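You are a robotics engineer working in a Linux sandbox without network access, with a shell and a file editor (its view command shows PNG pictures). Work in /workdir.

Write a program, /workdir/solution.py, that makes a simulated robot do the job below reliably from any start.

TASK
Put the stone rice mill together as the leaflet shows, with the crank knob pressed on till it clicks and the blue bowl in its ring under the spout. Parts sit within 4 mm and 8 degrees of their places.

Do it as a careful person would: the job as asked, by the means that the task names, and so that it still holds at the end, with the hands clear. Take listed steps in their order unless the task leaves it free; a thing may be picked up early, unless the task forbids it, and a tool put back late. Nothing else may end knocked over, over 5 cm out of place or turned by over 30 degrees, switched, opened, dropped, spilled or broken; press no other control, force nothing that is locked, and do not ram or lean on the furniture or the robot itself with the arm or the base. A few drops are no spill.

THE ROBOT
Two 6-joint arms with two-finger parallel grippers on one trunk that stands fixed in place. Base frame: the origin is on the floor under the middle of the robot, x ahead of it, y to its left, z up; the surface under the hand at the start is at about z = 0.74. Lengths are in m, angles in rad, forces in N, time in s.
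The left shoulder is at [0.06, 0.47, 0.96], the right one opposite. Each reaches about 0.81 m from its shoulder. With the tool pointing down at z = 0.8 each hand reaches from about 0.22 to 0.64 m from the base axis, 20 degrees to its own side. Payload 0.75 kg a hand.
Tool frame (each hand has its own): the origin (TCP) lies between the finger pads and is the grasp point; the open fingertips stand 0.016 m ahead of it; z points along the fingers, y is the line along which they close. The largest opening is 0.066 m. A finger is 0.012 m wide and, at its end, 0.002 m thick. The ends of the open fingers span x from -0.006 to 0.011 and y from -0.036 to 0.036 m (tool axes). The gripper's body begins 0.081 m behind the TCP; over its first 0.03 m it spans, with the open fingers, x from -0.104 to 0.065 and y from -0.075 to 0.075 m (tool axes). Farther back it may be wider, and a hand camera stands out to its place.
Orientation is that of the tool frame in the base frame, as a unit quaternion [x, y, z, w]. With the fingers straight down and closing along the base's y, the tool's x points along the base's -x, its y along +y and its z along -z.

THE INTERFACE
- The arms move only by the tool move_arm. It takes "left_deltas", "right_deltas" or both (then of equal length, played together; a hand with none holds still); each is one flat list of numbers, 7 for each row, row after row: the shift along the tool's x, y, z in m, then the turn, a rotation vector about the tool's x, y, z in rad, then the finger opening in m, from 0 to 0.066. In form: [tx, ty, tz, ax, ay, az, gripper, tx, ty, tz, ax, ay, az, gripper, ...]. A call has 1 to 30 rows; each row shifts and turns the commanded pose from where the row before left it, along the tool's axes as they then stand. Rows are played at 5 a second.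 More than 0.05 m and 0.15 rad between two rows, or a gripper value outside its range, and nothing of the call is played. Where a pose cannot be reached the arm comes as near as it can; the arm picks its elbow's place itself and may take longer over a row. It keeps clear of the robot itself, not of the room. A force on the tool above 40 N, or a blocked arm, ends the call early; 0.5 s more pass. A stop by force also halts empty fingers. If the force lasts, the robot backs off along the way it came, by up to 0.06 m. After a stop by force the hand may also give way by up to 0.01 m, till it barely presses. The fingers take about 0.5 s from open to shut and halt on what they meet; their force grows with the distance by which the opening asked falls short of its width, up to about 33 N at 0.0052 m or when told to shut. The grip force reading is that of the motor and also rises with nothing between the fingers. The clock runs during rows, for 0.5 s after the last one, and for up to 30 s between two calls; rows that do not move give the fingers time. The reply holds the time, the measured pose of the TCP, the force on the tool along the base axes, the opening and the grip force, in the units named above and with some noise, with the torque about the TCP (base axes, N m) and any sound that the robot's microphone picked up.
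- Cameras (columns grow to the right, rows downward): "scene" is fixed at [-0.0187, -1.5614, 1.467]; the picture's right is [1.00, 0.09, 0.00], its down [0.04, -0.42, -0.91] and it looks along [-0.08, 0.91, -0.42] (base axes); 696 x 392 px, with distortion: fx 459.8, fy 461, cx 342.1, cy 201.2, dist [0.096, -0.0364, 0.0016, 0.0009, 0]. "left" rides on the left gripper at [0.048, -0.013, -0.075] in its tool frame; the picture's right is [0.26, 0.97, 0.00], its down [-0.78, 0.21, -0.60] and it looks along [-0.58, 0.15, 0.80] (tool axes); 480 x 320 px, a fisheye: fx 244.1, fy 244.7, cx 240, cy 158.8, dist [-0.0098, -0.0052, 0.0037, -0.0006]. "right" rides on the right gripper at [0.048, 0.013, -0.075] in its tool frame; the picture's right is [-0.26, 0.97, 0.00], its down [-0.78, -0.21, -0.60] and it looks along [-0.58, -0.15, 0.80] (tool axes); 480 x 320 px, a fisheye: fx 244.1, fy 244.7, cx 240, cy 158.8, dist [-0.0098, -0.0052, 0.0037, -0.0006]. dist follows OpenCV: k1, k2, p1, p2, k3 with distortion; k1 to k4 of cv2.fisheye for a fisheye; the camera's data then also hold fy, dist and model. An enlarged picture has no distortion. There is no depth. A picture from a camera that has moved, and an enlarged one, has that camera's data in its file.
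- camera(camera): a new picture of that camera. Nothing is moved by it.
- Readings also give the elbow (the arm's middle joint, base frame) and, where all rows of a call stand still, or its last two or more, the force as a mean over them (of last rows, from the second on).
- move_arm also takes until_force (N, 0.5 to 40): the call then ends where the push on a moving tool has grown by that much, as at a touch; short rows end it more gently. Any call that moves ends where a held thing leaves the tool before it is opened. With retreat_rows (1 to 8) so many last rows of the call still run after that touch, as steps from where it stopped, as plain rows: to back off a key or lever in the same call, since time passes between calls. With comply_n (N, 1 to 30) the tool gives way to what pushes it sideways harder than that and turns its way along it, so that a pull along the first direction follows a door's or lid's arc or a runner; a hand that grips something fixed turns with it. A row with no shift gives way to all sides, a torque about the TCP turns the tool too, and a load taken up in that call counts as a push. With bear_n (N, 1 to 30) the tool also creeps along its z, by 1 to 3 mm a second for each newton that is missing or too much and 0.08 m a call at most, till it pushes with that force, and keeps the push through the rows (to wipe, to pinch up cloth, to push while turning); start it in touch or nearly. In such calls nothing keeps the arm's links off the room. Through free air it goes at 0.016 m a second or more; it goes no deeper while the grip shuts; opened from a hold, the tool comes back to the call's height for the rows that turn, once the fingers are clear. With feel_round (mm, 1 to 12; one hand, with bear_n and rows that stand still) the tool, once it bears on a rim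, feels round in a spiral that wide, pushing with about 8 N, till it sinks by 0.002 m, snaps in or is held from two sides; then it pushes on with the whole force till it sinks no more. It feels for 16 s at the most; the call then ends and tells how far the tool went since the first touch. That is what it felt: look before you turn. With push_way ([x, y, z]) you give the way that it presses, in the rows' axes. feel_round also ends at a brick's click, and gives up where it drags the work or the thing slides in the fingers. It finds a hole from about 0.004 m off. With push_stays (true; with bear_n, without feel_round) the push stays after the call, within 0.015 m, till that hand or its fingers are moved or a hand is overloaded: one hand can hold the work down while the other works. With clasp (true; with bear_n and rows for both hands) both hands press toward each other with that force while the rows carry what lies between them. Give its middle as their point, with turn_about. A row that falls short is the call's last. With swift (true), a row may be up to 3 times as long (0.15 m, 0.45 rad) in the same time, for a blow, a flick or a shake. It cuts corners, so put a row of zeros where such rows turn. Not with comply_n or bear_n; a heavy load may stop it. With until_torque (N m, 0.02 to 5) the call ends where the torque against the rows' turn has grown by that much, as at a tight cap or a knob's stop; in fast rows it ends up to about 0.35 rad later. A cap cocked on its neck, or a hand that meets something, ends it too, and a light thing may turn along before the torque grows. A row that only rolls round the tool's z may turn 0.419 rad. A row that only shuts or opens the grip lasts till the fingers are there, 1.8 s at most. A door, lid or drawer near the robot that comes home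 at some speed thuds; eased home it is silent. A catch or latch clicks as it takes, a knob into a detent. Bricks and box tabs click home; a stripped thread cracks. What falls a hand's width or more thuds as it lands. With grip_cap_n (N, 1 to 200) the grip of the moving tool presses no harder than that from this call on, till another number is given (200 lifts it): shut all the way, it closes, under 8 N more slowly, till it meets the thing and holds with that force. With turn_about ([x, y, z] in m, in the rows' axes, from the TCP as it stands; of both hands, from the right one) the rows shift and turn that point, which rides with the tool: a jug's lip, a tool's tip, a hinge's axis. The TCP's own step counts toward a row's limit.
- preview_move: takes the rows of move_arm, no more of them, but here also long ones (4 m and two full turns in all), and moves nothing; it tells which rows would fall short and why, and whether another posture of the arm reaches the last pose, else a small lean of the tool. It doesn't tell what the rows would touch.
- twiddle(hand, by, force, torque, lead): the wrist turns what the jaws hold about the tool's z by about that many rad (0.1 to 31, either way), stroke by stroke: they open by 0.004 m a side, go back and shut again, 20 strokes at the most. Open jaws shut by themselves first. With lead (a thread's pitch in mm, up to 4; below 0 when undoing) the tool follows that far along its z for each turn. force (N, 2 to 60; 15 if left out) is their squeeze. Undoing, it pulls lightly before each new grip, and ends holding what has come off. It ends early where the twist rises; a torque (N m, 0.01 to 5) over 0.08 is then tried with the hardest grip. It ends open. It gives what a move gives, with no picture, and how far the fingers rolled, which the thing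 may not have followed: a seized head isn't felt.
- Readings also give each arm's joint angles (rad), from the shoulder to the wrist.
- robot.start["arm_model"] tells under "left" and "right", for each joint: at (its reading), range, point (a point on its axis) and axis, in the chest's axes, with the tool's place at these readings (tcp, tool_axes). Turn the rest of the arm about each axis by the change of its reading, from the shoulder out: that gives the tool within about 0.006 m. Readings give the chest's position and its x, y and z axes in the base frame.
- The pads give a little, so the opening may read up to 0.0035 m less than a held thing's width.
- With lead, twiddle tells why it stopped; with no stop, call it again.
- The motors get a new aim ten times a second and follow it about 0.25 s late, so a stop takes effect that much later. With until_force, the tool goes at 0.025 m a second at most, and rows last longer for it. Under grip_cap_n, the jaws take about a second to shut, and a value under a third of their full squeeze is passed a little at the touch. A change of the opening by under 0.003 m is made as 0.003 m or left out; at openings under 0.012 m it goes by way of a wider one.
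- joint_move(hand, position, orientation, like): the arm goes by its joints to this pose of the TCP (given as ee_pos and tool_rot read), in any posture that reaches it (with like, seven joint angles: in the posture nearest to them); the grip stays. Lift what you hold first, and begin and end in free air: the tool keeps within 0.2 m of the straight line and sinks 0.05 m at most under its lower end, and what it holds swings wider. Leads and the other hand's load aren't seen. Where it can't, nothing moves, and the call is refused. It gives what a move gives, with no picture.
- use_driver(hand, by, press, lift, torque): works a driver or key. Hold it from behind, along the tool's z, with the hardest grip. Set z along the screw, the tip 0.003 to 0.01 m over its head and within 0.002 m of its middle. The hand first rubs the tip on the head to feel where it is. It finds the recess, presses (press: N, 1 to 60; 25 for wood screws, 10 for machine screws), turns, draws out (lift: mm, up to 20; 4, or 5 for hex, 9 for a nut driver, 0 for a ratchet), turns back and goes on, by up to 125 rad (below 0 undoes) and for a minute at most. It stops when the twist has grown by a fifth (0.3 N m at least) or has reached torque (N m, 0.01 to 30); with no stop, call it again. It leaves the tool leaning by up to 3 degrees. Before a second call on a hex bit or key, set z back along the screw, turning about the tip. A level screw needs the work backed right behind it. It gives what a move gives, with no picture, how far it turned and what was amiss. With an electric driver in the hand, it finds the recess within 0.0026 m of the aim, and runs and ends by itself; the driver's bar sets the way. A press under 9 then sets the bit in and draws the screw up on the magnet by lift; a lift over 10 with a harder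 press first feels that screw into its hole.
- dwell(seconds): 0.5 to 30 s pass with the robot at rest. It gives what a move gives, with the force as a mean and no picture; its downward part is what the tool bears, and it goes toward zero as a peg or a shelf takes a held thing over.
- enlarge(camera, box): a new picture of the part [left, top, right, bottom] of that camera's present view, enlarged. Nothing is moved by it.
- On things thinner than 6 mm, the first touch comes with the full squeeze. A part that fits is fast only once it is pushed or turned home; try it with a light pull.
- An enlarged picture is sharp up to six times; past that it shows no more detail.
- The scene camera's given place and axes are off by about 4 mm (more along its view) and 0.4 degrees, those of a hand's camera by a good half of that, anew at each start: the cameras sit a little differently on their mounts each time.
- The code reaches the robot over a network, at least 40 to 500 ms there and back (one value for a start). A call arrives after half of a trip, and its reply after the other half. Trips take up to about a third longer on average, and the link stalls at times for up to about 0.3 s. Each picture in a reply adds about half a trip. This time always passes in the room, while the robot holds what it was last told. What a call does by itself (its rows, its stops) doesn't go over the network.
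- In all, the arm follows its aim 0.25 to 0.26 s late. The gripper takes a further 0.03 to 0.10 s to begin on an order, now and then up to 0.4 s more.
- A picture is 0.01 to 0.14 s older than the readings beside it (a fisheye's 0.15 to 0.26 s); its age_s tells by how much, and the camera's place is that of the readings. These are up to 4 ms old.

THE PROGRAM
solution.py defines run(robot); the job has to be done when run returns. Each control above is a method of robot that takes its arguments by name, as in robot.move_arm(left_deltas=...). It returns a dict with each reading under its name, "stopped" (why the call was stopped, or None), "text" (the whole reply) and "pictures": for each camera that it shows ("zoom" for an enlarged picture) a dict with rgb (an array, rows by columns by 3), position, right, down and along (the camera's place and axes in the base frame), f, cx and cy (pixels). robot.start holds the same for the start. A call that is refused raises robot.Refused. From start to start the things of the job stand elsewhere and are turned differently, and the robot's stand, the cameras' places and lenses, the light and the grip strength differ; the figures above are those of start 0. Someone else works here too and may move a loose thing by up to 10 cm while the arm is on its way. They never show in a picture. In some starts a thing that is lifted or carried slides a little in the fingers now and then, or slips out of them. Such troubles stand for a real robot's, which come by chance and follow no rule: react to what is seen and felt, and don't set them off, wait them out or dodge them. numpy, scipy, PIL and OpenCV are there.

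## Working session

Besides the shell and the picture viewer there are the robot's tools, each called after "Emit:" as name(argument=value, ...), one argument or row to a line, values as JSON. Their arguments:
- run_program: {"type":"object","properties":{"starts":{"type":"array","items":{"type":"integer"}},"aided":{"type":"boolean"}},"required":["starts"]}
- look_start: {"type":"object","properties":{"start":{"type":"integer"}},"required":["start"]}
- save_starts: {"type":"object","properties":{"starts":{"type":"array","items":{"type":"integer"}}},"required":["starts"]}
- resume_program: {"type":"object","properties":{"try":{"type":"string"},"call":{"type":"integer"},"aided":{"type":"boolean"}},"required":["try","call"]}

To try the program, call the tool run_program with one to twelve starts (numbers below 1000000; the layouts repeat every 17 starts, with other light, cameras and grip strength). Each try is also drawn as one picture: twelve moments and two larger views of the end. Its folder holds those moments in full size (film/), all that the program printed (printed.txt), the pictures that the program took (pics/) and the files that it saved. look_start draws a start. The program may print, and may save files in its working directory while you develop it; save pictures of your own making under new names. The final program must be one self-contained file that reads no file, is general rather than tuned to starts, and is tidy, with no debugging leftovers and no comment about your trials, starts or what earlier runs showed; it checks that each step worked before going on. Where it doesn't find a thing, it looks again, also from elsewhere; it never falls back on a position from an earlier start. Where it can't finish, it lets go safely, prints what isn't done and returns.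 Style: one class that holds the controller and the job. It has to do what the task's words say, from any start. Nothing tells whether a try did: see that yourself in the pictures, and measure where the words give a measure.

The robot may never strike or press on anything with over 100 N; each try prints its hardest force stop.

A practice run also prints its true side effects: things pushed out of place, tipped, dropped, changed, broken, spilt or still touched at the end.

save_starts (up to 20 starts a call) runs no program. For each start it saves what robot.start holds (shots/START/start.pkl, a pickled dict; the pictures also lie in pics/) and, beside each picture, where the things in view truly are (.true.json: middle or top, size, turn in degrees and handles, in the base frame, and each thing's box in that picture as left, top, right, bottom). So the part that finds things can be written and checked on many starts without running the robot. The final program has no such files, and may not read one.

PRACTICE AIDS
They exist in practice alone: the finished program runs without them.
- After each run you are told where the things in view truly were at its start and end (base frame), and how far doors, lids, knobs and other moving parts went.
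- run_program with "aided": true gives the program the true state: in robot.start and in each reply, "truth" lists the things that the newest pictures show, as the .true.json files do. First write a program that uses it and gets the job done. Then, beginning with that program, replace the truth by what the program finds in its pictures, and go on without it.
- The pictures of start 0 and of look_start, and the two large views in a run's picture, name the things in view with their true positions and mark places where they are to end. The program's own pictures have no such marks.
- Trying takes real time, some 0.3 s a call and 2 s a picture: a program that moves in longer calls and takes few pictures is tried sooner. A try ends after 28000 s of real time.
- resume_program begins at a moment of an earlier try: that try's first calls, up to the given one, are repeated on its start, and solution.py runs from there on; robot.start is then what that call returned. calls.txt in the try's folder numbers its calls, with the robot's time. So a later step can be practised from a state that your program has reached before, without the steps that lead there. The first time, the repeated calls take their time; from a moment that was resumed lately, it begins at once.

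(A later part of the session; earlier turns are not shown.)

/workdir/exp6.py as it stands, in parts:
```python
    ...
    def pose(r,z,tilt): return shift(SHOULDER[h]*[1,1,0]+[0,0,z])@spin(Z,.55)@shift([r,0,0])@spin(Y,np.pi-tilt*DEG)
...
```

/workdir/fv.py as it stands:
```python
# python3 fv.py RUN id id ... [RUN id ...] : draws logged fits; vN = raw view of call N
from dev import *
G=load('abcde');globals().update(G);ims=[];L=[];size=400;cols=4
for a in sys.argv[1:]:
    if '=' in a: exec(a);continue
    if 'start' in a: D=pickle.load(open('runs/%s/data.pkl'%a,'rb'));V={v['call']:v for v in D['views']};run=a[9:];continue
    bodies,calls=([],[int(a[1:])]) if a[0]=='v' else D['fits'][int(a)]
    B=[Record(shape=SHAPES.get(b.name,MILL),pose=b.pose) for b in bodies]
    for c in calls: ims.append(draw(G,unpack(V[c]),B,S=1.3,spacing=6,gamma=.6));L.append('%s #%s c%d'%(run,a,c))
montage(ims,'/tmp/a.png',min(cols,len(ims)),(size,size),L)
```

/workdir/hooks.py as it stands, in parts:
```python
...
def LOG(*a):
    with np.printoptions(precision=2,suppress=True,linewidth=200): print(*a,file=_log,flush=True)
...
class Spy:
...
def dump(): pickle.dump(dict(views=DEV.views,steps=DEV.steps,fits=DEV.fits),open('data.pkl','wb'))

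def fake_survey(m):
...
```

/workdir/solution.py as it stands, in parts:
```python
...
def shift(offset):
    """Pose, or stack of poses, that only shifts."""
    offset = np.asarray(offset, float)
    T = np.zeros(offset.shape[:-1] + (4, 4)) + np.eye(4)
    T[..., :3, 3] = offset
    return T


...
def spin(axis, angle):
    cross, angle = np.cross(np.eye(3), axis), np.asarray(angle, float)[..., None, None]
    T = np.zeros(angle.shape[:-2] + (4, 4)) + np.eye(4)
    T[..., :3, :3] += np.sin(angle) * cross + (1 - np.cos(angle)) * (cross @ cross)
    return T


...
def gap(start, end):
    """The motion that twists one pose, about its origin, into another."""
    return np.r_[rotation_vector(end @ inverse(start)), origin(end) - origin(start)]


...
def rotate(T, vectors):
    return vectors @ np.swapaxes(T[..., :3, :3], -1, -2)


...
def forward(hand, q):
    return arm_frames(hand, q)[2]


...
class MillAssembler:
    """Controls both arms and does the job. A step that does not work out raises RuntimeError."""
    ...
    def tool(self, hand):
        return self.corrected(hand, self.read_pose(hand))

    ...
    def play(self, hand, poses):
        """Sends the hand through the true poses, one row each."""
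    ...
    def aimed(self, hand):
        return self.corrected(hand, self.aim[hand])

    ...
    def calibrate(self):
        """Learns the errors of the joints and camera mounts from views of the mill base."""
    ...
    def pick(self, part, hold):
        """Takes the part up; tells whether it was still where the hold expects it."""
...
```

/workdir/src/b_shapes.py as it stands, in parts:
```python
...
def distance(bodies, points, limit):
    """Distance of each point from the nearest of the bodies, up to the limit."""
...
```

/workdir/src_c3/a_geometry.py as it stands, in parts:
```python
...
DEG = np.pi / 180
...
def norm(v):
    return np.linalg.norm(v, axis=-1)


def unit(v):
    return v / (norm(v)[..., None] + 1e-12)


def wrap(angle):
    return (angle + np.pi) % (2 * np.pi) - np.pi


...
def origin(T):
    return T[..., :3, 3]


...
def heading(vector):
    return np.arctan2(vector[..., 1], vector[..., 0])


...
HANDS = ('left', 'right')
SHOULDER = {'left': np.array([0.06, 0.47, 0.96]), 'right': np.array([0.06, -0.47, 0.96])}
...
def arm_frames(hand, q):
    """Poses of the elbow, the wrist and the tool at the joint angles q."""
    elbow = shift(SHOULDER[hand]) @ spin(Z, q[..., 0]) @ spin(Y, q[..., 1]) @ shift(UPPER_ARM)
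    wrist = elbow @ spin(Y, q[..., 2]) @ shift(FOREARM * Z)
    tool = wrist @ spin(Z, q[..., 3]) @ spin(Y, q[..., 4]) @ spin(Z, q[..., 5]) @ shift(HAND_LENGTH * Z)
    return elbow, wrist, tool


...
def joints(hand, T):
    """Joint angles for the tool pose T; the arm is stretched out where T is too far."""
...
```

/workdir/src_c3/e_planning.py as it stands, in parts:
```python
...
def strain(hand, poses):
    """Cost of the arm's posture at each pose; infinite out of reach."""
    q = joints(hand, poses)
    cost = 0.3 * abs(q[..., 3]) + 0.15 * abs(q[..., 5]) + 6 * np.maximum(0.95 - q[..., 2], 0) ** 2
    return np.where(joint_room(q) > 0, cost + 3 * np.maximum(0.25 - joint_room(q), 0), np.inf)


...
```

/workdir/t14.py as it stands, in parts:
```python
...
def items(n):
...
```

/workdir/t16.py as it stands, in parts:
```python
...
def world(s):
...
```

Emit:
run_program(
  starts=[3,6],
)

```text
start 3: the program ran to its end; ended at 342 s after 85 calls; force stops 0; side effects: mill runner is still touched; picture: runs/019_start3/film.png
truly, at the start (base frame, m): mill base middle [0.534, -0.09, 0.808], turned -92.0 degrees; pivot peg middle [0.491, -0.275, 0.775], turned -26.0 degrees; bronze bush middle [0.401, -0.402, 0.761], turned -110.0 degrees; top stone middle [0.499, 0.164, 0.782], turned -11.0 degrees; crank pin middle [0.429, -0.295, 0.797], turned -77.0 degrees; crank grip middle [0.351, 0.154, 0.779], turned 26.0 degrees; rice hopper middle [0.578, -0.344, 0.785], turned -124.0 degrees; small blue bowl middle [0.342, -0.172, 0.773], turned -121.0 degrees; crank knob middle [0.332, 0.227, 0.762], turned -29.0 degrees; mill board middle [0.495, -0.061, 0.753], turned -92.0 degrees
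truly, at the end (base frame, m): mill base middle [0.534, -0.09, 0.808], turned -92.0 degrees; pivot peg middle [0.491, -0.275, 0.775], turned -26.0 degrees; bronze bush middle [0.401, -0.402, 0.761], turned -110.0 degrees; top stone middle [0.529, 0.141, 0.842], turned -12.0 degrees; crank pin middle [0.429, -0.295, 0.797], turned -77.0 degrees; crank grip middle [0.351, 0.154, 0.779], turned 26.0 degrees; rice hopper middle [0.578, -0.344, 0.785], turned -124.0 degrees; small blue bowl middle [0.342, -0.172, 0.773], turned -121.0 degrees; crank knob middle [0.332, 0.227, 0.762], turned -29.0 degrees; mill board middle [0.495, -0.061, 0.753], turned -92.0 degrees; mill leaflet middle [0.879, 0.206, 0.873], turned -98.0 degrees

start 6: the program ran to its end; ended at 326 s after 83 calls; force stops 0; side effects: mill runner is still touched; picture: runs/019_start6/film.png
truly, at the start (base frame, m): mill base middle [0.533, 0.054, 0.808], turned -89.0 degrees; pivot peg middle [0.349, 0.104, 0.775], turned 2.0 degrees; bronze bush middle [0.543, -0.186, 0.761], turned 163.0 degrees; top stone middle [0.562, 0.378, 0.782], turned -98.0 degrees; crank pin middle [0.417, -0.325, 0.797], turned -3.0 degrees; crank grip middle [0.423, 0.376, 0.779], turned 95.0 degrees; rice hopper middle [0.692, -0.184, 0.773], turned 109.0 degrees; small blue bowl middle [0.337, 0.005, 0.773], turned -2.0 degrees; crank knob middle [0.429, 0.435, 0.762], turned -15.0 degrees; mill board middle [0.492, 0.08, 0.753], turned -89.0 degrees
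truly, at the end (base frame, m): mill base middle [0.533, 0.054, 0.808], turned -89.0 degrees; pivot peg middle [0.35, 0.104, 0.775], turned 2.0 degrees; top stone middle [0.606, 0.371, 0.841], turned -98.0 degrees; crank pin middle [0.417, -0.325, 0.797], turned -3.0 degrees; crank grip middle [0.423, 0.376, 0.779], turned 95.0 degrees; rice hopper middle [0.692, -0.184, 0.773], turned 109.0 degrees; small blue bowl middle [0.337, 0.005, 0.773], turned -2.0 degrees; crank knob middle [0.429, 0.435, 0.762], turned -15.0 degrees; mill leaflet middle [0.891, 0.335, 0.873], turned -100.0 degrees; mill board middle [0.492, 0.08, 0.753], turned -89.0 degrees; purple puto pack middle [0.496, -0.635, 0.762], turned 3.0 degrees
```

```bash
cd /workdir && for s in 3 6; do grep -v -E '^    s|^XX' runs/019_start$s/log.txt | cut -c1-150 | sed 's/  */ /g' | tail -n +4 ; done
```

```text
 fingers 53 0.0 -> 25.8 33N
lift z820 [ 773 1180 -72 1193] [69 23 -3 4] F [ 5. -0. -20.] w25.8
lift z822 [ 772 1176 -70 1191] [76 25 -2 2] F [ 9. -1. -22.] w25.8
 mean [10.1, -7.3, -18.7] [0.0, 0.17, 0.05]
dwell z830 [ 760 1171 -71 1189] [64 20 -2 1] F [ 12. 1. -19.] w25.8
 mean [6.5, -4.1, -15.6] [-0.05, 0.1, 0.04]
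dwell z836 [ 750 1169 -72 1191] [54 17 -4 3] F [ 7. -1. -15.] w25.8
 mean [3.3, -1.8, -13.9] [-0.06, 0.13, 0.08]
dwell z839 [ 744 1170 -71 1190] [48 19 -2 1] F [ 5. -1. -14.] w25.8
 mean [1.4, -1.6, -14.0] [-0.01, 0.08, 0.06]
dwell z840 [ 742 1167 -70 1193] [46 16 -1 4] F [ 2. 1. -13.] w25.8
ext z853 [ 743 1121 -70 1248] [47 30 -1 0] F [ -7. -1. -16.] w25.8
ext z870 [ 744 1061 -70 1307] [48 30 -2 -2] F [ -6. 1. -16.] w25.8
ext z887 [ 745 1001 -70 1367] [49 30 -1 -2] F [ -7. -0. -17.] w25.8
 mean [0.7, -1.1, -13.0] [-0.02, 0.06, 0.01]
dwell z892 [ 740 992 -72 1371] [44 21 -3 3] F [ 1. -0. -13.] w25.8
 mean [0.9, -1.6, -13.2] [-0.03, 0.1, 0.03]
dwell z893 [ 739 992 -71 1372] [43 20 -2 3] F [ 1. -0. -13.] w25.8
sdwn z893 [ 739 992 -72 1361] [28 21 -4 8] F [-10. -0. -10.] w25.8
sdwn z888 [ 747 994 -71 1345] [22 23 -3 6] F [-9. 0. -7.] w25.8
sdwn z879 [ 764 994 -69 1329] [23 22 -1 6] F [-12. 0. -9.] w25.8
 mean [-3.0, 2.9, -10.8] [0.0, 0.13, 0.04]
dwell z873 [ 778 988 -70 1330] [37 17 -1 6] F [ -4. 0. -12.] w25.8
 mean [-1.0, 0.8, -12.0] [-0.03, 0.13, -0.01]
dwell z871 [ 779 993 -69 1327] [39 21 -1 3] F [ -2. -0. -12.] w25.8
 load#1 c77 stone 0.86 slid [ 0.4 -0.6 0.4] [0.2 0.2 0.2] tilt 4.3 cpu 0.1
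 fingers 51 0.0 -> 25.8 27N
lift z819 [ 732 1266 65 1125] [70 29 3 3] F [ 10. -0. -21.] w25.8
lift z823 [ 732 1252 63 1130] [78 21 1 9] F [ 7. -0. -23.] w25.8
 mean [13.5, -2.3, -19.8] [0.14, 0.03, -0.03]
dwell z831 [ 720 1246 60 1131] [66 15 -2 10] F [ 12. -0. -20.] w25.8
 mean [8.0, -1.4, -15.9] [0.13, -0.04, -0.07]
dwell z837 [ 709 1246 61 1131] [55 15 -1 9] F [ 8. 0. -16.] w25.8
 mean [4.6, -1.2, -13.6] [0.1, 0.01, 0.0]
dwell z840 [ 703 1245 62 1132] [50 14 0 11] F [ 5. 0. -15.] w25.8
 mean [3.4, 0.5, -12.9] [0.08, -0.01, -0.02]
dwell z842 [ 699 1248 61 1130] [45 17 -1 8] F [ 2. 0. -13.] w25.8
ext z856 [ 700 1196 60 1185] [46 25 -2 3] F [-12. -0. -15.] w25.8
ext z875 [ 700 1128 60 1255] [46 17 -2 13] F [-13. -0. -16.] w25.8
ext z889 [ 699 1083 62 1303] [46 31 0 2] F [-11. 0. -17.] w25.8
 mean [4.3, -0.4, -12.7] [0.14, 0.07, -0.03]
dwell z892 [ 695 1079 63 1303] [41 28 1 1] F [ 3. -0. -13.] w25.8
 mean [1.4, -0.3, -12.2] [0.15, 0.05, -0.01]
dwell z893 [ 693 1078 63 1303] [39 27 1 1] F [ 1. 0. -12.] w25.8
sdwn z893 [ 693 1078 61 1294] [24 27 -1 8] F [ -9. -0. -10.] w25.8
sdwn z888 [ 704 1075 63 1277] [21 24 1 6] F [-3. -0. -6.] w25.8
sdwn z877 [ 725 1078 63 1264] [26 27 1 8] F [-18. -0. -10.] w25.8
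 mean [-4.5, 1.1, -10.9] [0.13, 0.02, -0.03]
dwell z873 [ 736 1070 62 1262] [37 18 0 6] F [ -5. -0. -12.] w25.8
 mean [-2.4, 0.0, -12.7] [0.09, 0.02, -0.06]
dwell z871 [ 740 1070 63 1260] [41 19 1 4] F [ -2. 0. -12.] w25.8
 load#1 c75 stone 0.87 slid [-1.5 1.5 -0.2] [-0.1 -0. 0.1] tilt 4.5 cpu 0.1
```

```bash
cd /workdir
cat > t21.py <<'E'
from t16 import *
def torque(h,T):
    e,w,t=(norm((origin(F)-SHOULDER[h])[...,:2]) for F in arm_frames(h,joints(h,T)))
    rad=unit((origin(arm_frames(h,joints(h,T))[1])-SHOULDER[h])*[1,1,0]);t=((origin(T)-SHOULDER[h])*rad).sum(-1)
    return 9.81*(0.8*.69*e+.79*(e+.352*(w-e))+.322*(e+.837*(w-e))+1.124*(w+.53*(t-w)))+12.5*t
for s in range(17):
    mill,board,parts=world(s);p=parts['stone'];d=(origin(p.pose)-SHOULDER['left'])[:2]
    P=p.pose@p.grasps.poses;ok=(strain('left',P)<3)&(-P[:,2,2]>np.cos(51*DEG))&(P[:,2,0]<.01);T=np.where(ok,torque('left',P),99);i=T.argmin()
    near=min((distance([q],origin(p.pose)[None]+.045*Z,.2)[0],n) for n,q in [*parts.items(),('mill',mill)] if q is not p)
    print(s,'D %.3f'%norm(d),'bar-radial %4.0f'%(wrap(heading(p.pose[:3,0])-heading(d))/DEG),'Tmin %.1f tilt %.0f'%(T[i],np.arccos(-P[i,2,2])/DEG),'pivot L %.3f R %.3f'%tuple(norm((origin(mill.pose)-SHOULDER[h])[:2]) for h in HANDS),'final-radial L %4.0f R %4.0f'%tuple(wrap(heading(-mill.pose[:3,0])-heading(origin(mill.pose)-SHOULDER[h]))/DEG for h in HANDS),'near %.3f %s'%near)
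E
OMP_NUM_THREADS=1 python3 t21.py; python3 fv.py 019_start3 0 1 019_start6 0 1
```

```text
0 D 0.485 bar-radial  127 Tmin 15.1 tilt 50 pivot L 0.661 R 0.602 final-radial L  141 R   45 near 0.091 mill
1 D 0.495 bar-radial  103 Tmin 16.5 tilt 45 pivot L 0.666 R 0.606 final-radial L  139 R   44 near 0.133 knob
2 D 0.598 bar-radial   73 Tmin 19.9 tilt 50 pivot L 0.644 R 0.764 final-radial L   52 R  -31 near 0.167 grip
3 D 0.519 bar-radial   25 Tmin 15.7 tilt 50 pivot L 0.692 R 0.646 final-radial L  135 R   45 near 0.093 mill
4 D 0.496 bar-radial  -70 Tmin 16.3 tilt 50 pivot L 0.550 R 0.741 final-radial L  127 R   35 near 0.124 mill
5 D 0.543 bar-radial  -13 Tmin 16.8 tilt 35 pivot L 0.653 R 0.690 final-radial L  134 R   45 near 0.158 mill
6 D 0.510 bar-radial  -90 Tmin 17.4 tilt 5 pivot L 0.593 R 0.749 final-radial L  128 R   40 near 0.129 grip
7 D 0.631 bar-radial -174 Tmin 19.4 tilt 40 pivot L 0.667 R 0.751 final-radial L  125 R   42 near 0.096 mill
8 D 0.551 bar-radial  137 Tmin 17.0 tilt 50 pivot L 0.739 R 0.612 final-radial L  139 R   52 near 0.133 mill
9 D 0.502 bar-radial  170 Tmin 15.4 tilt 30 pivot L 0.550 R 0.755 final-radial L -146 R  123 near 0.160 grip
10 D 0.504 bar-radial   78 Tmin 16.8 tilt 45 pivot L 0.669 R 0.608 final-radial L  140 R   45 near 0.135 mill
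11 D 0.541 bar-radial  -30 Tmin 16.5 tilt 50 pivot L 0.738 R 0.548 final-radial L  146 R   54 near 0.147 grip
12 D 0.562 bar-radial   -8 Tmin 17.4 tilt 35 pivot L 0.710 R 0.641 final-radial L  137 R   49 near 0.119 knob
13 D 0.462 bar-radial  -59 Tmin 14.6 tilt 50 pivot L 0.633 R 0.715 final-radial L  131 R   42 near 0.162 grip
14 D 0.564 bar-radial  -61 Tmin 18.2 tilt 50 pivot L 0.672 R 0.749 final-radial L  128 R   45 near 0.137 knob
15 D 0.493 bar-radial -135 Tmin 15.1 tilt 50 pivot L 0.475 R 0.867 final-radial L  115 R   31 near 0.147 grip
16 D 0.537 bar-radial   -4 Tmin 16.8 tilt 30 pivot L 0.686 R 0.665 final-radial L  136 R   48 near 0.125 grip
```

View /tmp/a.png

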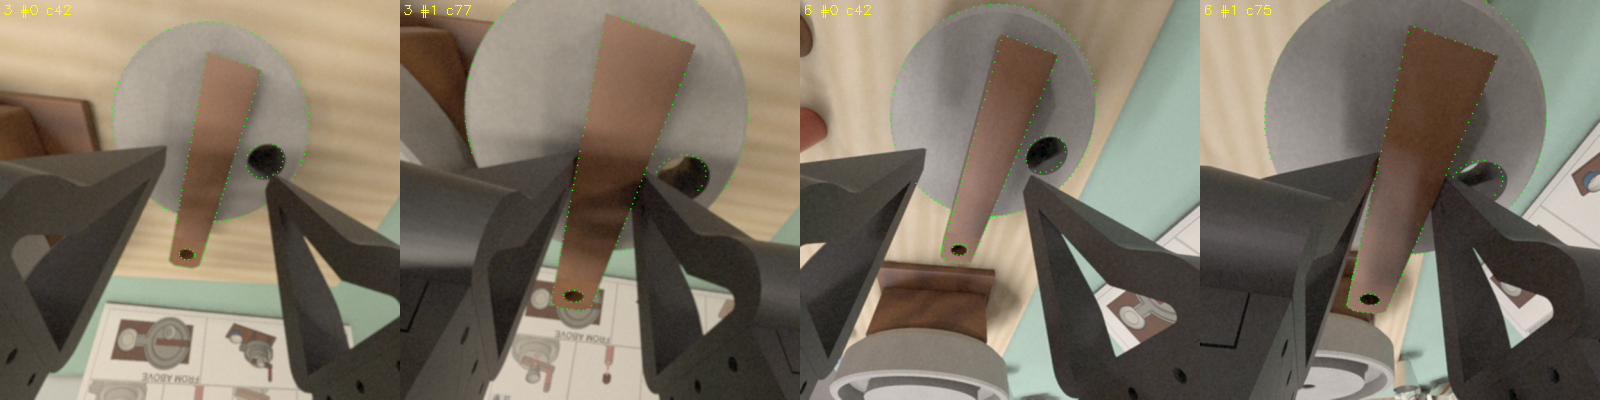

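```bash
cd /workdir && cat > exp8.py <<'E'
def jac(h,q):
    T=forward(h,q);return np.array([gap(T,forward(h,q+1e-5*e))/1e-5 for e in np.eye(6)])
def torque(h,T):
    e,w,t=(norm((origin(F)-SHOULDER[h])[...,:2]) for F in arm_frames(h,joints(h,T)))
    rad=unit((origin(arm_frames(h,joints(h,T))[1])-SHOULDER[h])*[1,1,0]);t=((origin(T)-SHOULDER[h])*rad).sum(-1)
    return 9.81*(0.8*.69*e+.79*(e+.352*(w-e))+.322*(e+.837*(w-e))+1.124*(w+.53*(t-w)))+12.5*t
def run(robot):
    m=MillAssembler(Spy(robot));R=[];h='left'
    try:
        m.calibrate();fake_survey(m);p=m.parts['stone']
        P=p.pose@p.grasps.poses;ok=(strain(h,P)<3)&(-P[:,2,2]>np.cos(46*DEG))&(P[:,2,0]<.01)&(p.grasps.costs>.1)&(p.grasps.costs<.2);i=np.where(ok,torque(h,P),99).argmin()
        hold=Record(hand=h,tool=P[i],pose=p.pose,opening=.05);MillAssembler.rise=lambda *a:None
        assert m.pick(p,hold);kp=np.array([43,145,200,10,37,10.]);S=Record(T=m.aimed(h))
        def go(d,tag,W=12.5):
            S.T=d@S.T;q=joints(h,S.T);q2=q+jac(h,q)[:,5]*W/kp;a=joints(h,m.aimed(h));n=int(abs(q2-a).max()/.015)+2
            m.play(h,forward(h,np.linspace(a,q2,n)[1:]));r=m.readings;qm=joints(h,m.tool(h))
            LOG(tag,'T%.1f'%torque(h,m.tool(h)),'z%.0f'%(origin(m.tool(h))[2]*1e3),qm[1:5].round(2),'off',((qm-q)*1e3).round().astype(int)[1:],'ff',((q-q2)*1e3).round().astype(int)[1:],'F',rotate(spin(Z,-q[0]),np.array(r[h+'_ft_force'])).round().astype(int))
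        go(np.eye(4),'load',0);go(np.eye(4),'load')
        for i in range(4): go(shift(.04*Z),'up')
        for i in range(6):
            out=unit((origin(S.T)-SHOULDER[h])*[1,1,0]);go(shift(.03*out-.04*Z),'out');go(shift(.04*Z),'up')
    except Exception: LOG(traceback.format_exc()[-100:])
    dump()
E
cat src/*.py hooks.py exp8.py > solution.py
```

```text
(no output)
```

Emit:
run_program(
  starts=[3,13,26],
)

```text
start 3: the program ran to its end; ended at 117 s after 54 calls; force stops 1, the hardest at 40 N; side effects: mill runner is still touched; picture: runs/020_start3/film.png
truly, at the start (base frame, m): mill base middle [0.534, -0.09, 0.808], turned -92.0 degrees; pivot peg middle [0.491, -0.275, 0.775], turned -26.0 degrees; bronze bush middle [0.401, -0.402, 0.761], turned -110.0 degrees; top stone middle [0.499, 0.164, 0.782], turned -11.0 degrees; crank pin middle [0.429, -0.295, 0.797], turned -77.0 degrees; crank grip middle [0.351, 0.154, 0.779], turned 26.0 degrees; rice hopper middle [0.578, -0.344, 0.785], turned -124.0 degrees; small blue bowl middle [0.342, -0.172, 0.773], turned -121.0 degrees; crank knob middle [0.332, 0.227, 0.762], turned -29.0 degrees; mill board middle [0.495, -0.061, 0.753], turned -92.0 degrees
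truly, at the end (base frame, m): mill base middle [0.534, -0.09, 0.808], turned -92.0 degrees; pivot peg middle [0.491, -0.275, 0.775], turned -26.0 degrees; bronze bush middle [0.401, -0.402, 0.761], turned -110.0 degrees; top stone middle [0.501, 0.168, 0.783], turned -11.0 degrees; crank pin middle [0.429, -0.295, 0.797], turned -77.0 degrees; crank grip middle [0.351, 0.154, 0.779], turned 26.0 degrees; rice hopper middle [0.578, -0.344, 0.785], turned -124.0 degrees; small blue bowl middle [0.342, -0.172, 0.773], turned -121.0 degrees; crank knob middle [0.332, 0.227, 0.762], turned -29.0 degrees; mill board middle [0.495, -0.061, 0.753], turned -92.0 degrees; mill leaflet middle [0.879, 0.206, 0.873], turned -98.0 degrees

start 13: the program ran to its end; ended at 177 s after 71 calls; force stops 1, the hardest at 40 N; side effects: mill runner is still touched; mill runner does not stay where it was left; picture: runs/020_start13/film.png
truly, at the start (base frame, m): mill base middle [0.541, 0.001, 0.808], turned -90.0 degrees; pivot peg middle [0.377, -0.421, 0.748], turned -175.0 degrees; bronze bush middle [0.46, -0.361, 0.761], turned 28.0 degrees; top stone middle [0.507, 0.321, 0.782], turned -76.0 degrees; crank pin middle [0.469, -0.293, 0.797], turned 65.0 degrees; crank grip middle [0.406, 0.192, 0.779], turned -109.0 degrees; rice hopper middle [0.701, -0.304, 0.773], turned -114.0 degrees; small blue bowl middle [0.324, 0.05, 0.773], turned -146.0 degrees; crank knob middle [0.328, 0.38, 0.762], turned -33.0 degrees; mill board middle [0.501, 0.028, 0.753], turned -90.0 degrees
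truly, at the end (base frame, m): mill base middle [0.541, 0.0, 0.808], turned -90.0 degrees; pivot peg middle [0.377, -0.421, 0.748], turned -175.0 degrees; bronze bush middle [0.46, -0.361, 0.761], turned 28.0 degrees; top stone middle [0.668, 0.254, 0.92], turned -76.0 degrees; crank pin middle [0.469, -0.293, 0.797], turned 65.0 degrees; crank grip middle [0.406, 0.192, 0.779], turned -109.0 degrees; rice hopper middle [0.701, -0.304, 0.773], turned -114.0 degrees; small blue bowl middle [0.324, 0.05, 0.773], turned -146.0 degrees; crank knob middle [0.328, 0.38, 0.762], turned -33.0 degrees; mill leaflet middle [0.862, 0.296, 0.873], turned -91.0 degrees; mill board middle [0.501, 0.028, 0.753], turned -90.0 degrees

start 26: the program ran to its end; ended at 116 s after 55 calls; force stops 1, the hardest at 40 N; side effects: mill runner is still touched; picture: runs/020_start26/film.png
truly, at the start (base frame, m): mill base middle [0.559, 0.139, 0.808], turned -3.0 degrees; pivot peg middle [0.39, -0.274, 0.748], turned -1.0 degrees; bronze bush middle [0.399, -0.123, 0.761], turned 27.0 degrees; top stone middle [0.543, 0.427, 0.782], turned 165.0 degrees; crank pin middle [0.586, -0.233, 0.797], turned -7.0 degrees; crank grip middle [0.398, 0.361, 0.779], turned 179.0 degrees; rice hopper middle [0.633, -0.141, 0.785], turned -35.0 degrees; small blue bowl middle [0.315, -0.118, 0.773], turned 2.0 degrees; crank knob middle [0.316, 0.256, 0.762], turned -169.0 degrees; mill board middle [0.484, 0.181, 0.753], turned -89.0 degrees
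truly, at the end (base frame, m): mill base middle [0.559, 0.139, 0.808], turned -3.0 degrees; pivot peg middle [0.39, -0.274, 0.748], turned -1.0 degrees; bronze bush middle [0.399, -0.123, 0.761], turned 27.0 degrees; top stone middle [0.541, 0.429, 0.782], turned 166.0 degrees; crank pin middle [0.586, -0.233, 0.797], turned -7.0 degrees; crank grip middle [0.398, 0.361, 0.779], turned 179.0 degrees; small blue bowl middle [0.315, -0.118, 0.773], turned 2.0 degrees; crank knob middle [0.316, 0.256, 0.762], turned -169.0 degrees; mill board middle [0.484, 0.181, 0.753], turned -89.0 degrees; mill leaflet middle [0.87, 0.412, 0.873], turned -89.0 degrees; purple puto pack middle [0.496, -0.535, 0.762], turned 3.0 degrees; brown batter cup middle [0.686, 0.445, 0.437], turned -90.0 degrees; brown batter cup middle [0.686, 0.525, 0.437], turned -90.0 degrees; brown batter cup middle [0.764, 0.445, 0.437], turned -90.0 degrees; brown batter cup middle [0.686, 0.605, 0.437], turned -90.0 degrees; brown batter cup middle [0.764, 0.525, 0.437], turned -90.0 degrees
```

```bash
cd /workdir && for s in 3 13 26; do grep -v -E '^    s|^XX' runs/020_start$s/log.txt | cut -c1-150 | sed 's/  */ /g' | tail -n +4 ; done
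```

```text
 fingers 51 0.0 -> 25.8 33N
load T15.9 z812 [0.55 1.91 1.59 0.39] off [ 6 7 0 -1 -3] ff [0 0 0 0 0] F [-6 0 4]
load T16.0 z816 [0.55 1.9 1.63 0.4 ] off [ 7 1 36 10 19] ff [ 45 20 -61 -20 0] F [ -2 1 -16]
 STOP stopped in row 11 (left hand): the force on the tool passed its limit at 40 N (the readings are from after the stop); the commanded pose is now
ts limit at 40 N (the readings are from after the stop); the commanded pose is now the measured one

 fingers 53 0.0 -> 25.7 33N
load T15.0 z811 [ 0.59 1.83 -1.1 0.88] off [ 5 11 5 1 1] ff [0 0 0 0 0] F [-1 1 3]
load T15.1 z820 [ 0.59 1.83 -1.2 0.89] off [ 6 12 -95 11 9] ff [ 39 15 117 -25 0] F [ 6 0 -20]
up T14.9 z856 [ 0.51 1.82 -1.14 0.94] off [ 19 14 -105 5 6] ff [ 39 16 129 -21 0] F [ 3 0 -24]
up T14.7 z898 [ 0.43 1.79 -1.08 0.99] off [ 19 13 -113 6 5] ff [ 39 17 140 -16 0] F [ 4 0 -24]
up T14.5 z940 [ 0.35 1.76 -1.04 1.05] off [ 15 18 -125 1 11] ff [ 39 19 150 -11 0] F [ 3 -1 -23]
up T14.4 z982 [ 0.3 1.7 -1. 1.13] off [ 15 17 -133 0 6] ff [ 39 20 159 -6 0] F [ 4 -1 -22]
out T15.5 z958 [ 0.4 1.62 -1.02 1.09] off [ -20 15 -122 13 5] ff [ 42 19 154 -8 0] F [-16 1 -10]
up T15.6 z973 [ 0.4 1.56 -0.99 1.14] off [ 31 20 -135 -6 11] ff [ 42 20 161 -3 0] F [ 11 -1 -26]
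out T16.6 z960 [ 0.49 1.47 -0.99 1.11] off [ -26 19 -123 7 8] ff [ 44 20 157 -5 0] F [-17 1 -11]
up T16.7 z978 [ 0.49 1.41 -0.97 1.16] off [ 22 17 -133 -9 4] ff [ 44 20 163 0 0] F [ 8 -1 -24]
out T17.7 z962 [ 0.58 1.3 -0.97 1.14] off [ -26 16 -120 5 2] ff [ 47 20 161 -1 0] F [-19 1 -10]
up T17.8 z979 [ 0.58 1.24 -0.95 1.19] off [ 15 27 -138 -17 8] ff [ 47 21 166 3 0] F [ 7 0 -22]
out T18.8 z964 [ 0.69 1.11 -0.95 1.18] off [ -31 24 -130 -1 4] ff [ 50 21 164 2 0] F [-22 2 -12]
up T18.9 z987 [ 0.69 1.03 -0.93 1.25] off [ 4 22 -139 -14 9] ff [ 50 21 167 6 0] F [ -5 0 -20]
out T19.9 z967 [ 0.82 0.86 -0.92 1.25] off [ -34 30 -138 -8 10] ff [ 52 21 167 7 0] F [-28 1 -14]
up T19.9 z998 [ 0.83 0.74 -0.9 1.33] off [ -12 19 -139 -13 10] ff [ 52 22 168 11 0] F [-17 0 -18]
out T21.0 z970 [ 1.04 0.44 -0.89 1.38] off [ -71 98 -142 -37 32] ff [ 55 22 166 15 0] F [-27 1 -13]
 STOP stopped in row 10 (left hand): the force on the tool passed its limit at 40 N (the readings are from after the stop); the commanded pose is now
ts limit at 40 N (the readings are from after the stop); the commanded pose is now the measured one

 fingers 52 0.0 -> 25.7 33N
load T15.3 z811 [ 0.47 1.91 -0.42 0.28] off [ 11 -5 -18 10 24] ff [0 0 0 0 0] F [-4 -1 4]
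load T15.4 z813 [ 0.47 1.91 -0.41 0.26] off [10 -5 -8 -7 -6] ff [43 19 18 29 0] F [ 6 -1 -18]
 STOP stopped in row 7 (left hand): the force on the tool passed its limit at 40 N (the readings are from after the stop); the commanded pose is now 
ts limit at 40 N (the readings are from after the stop); the commanded pose is now the measured one
```

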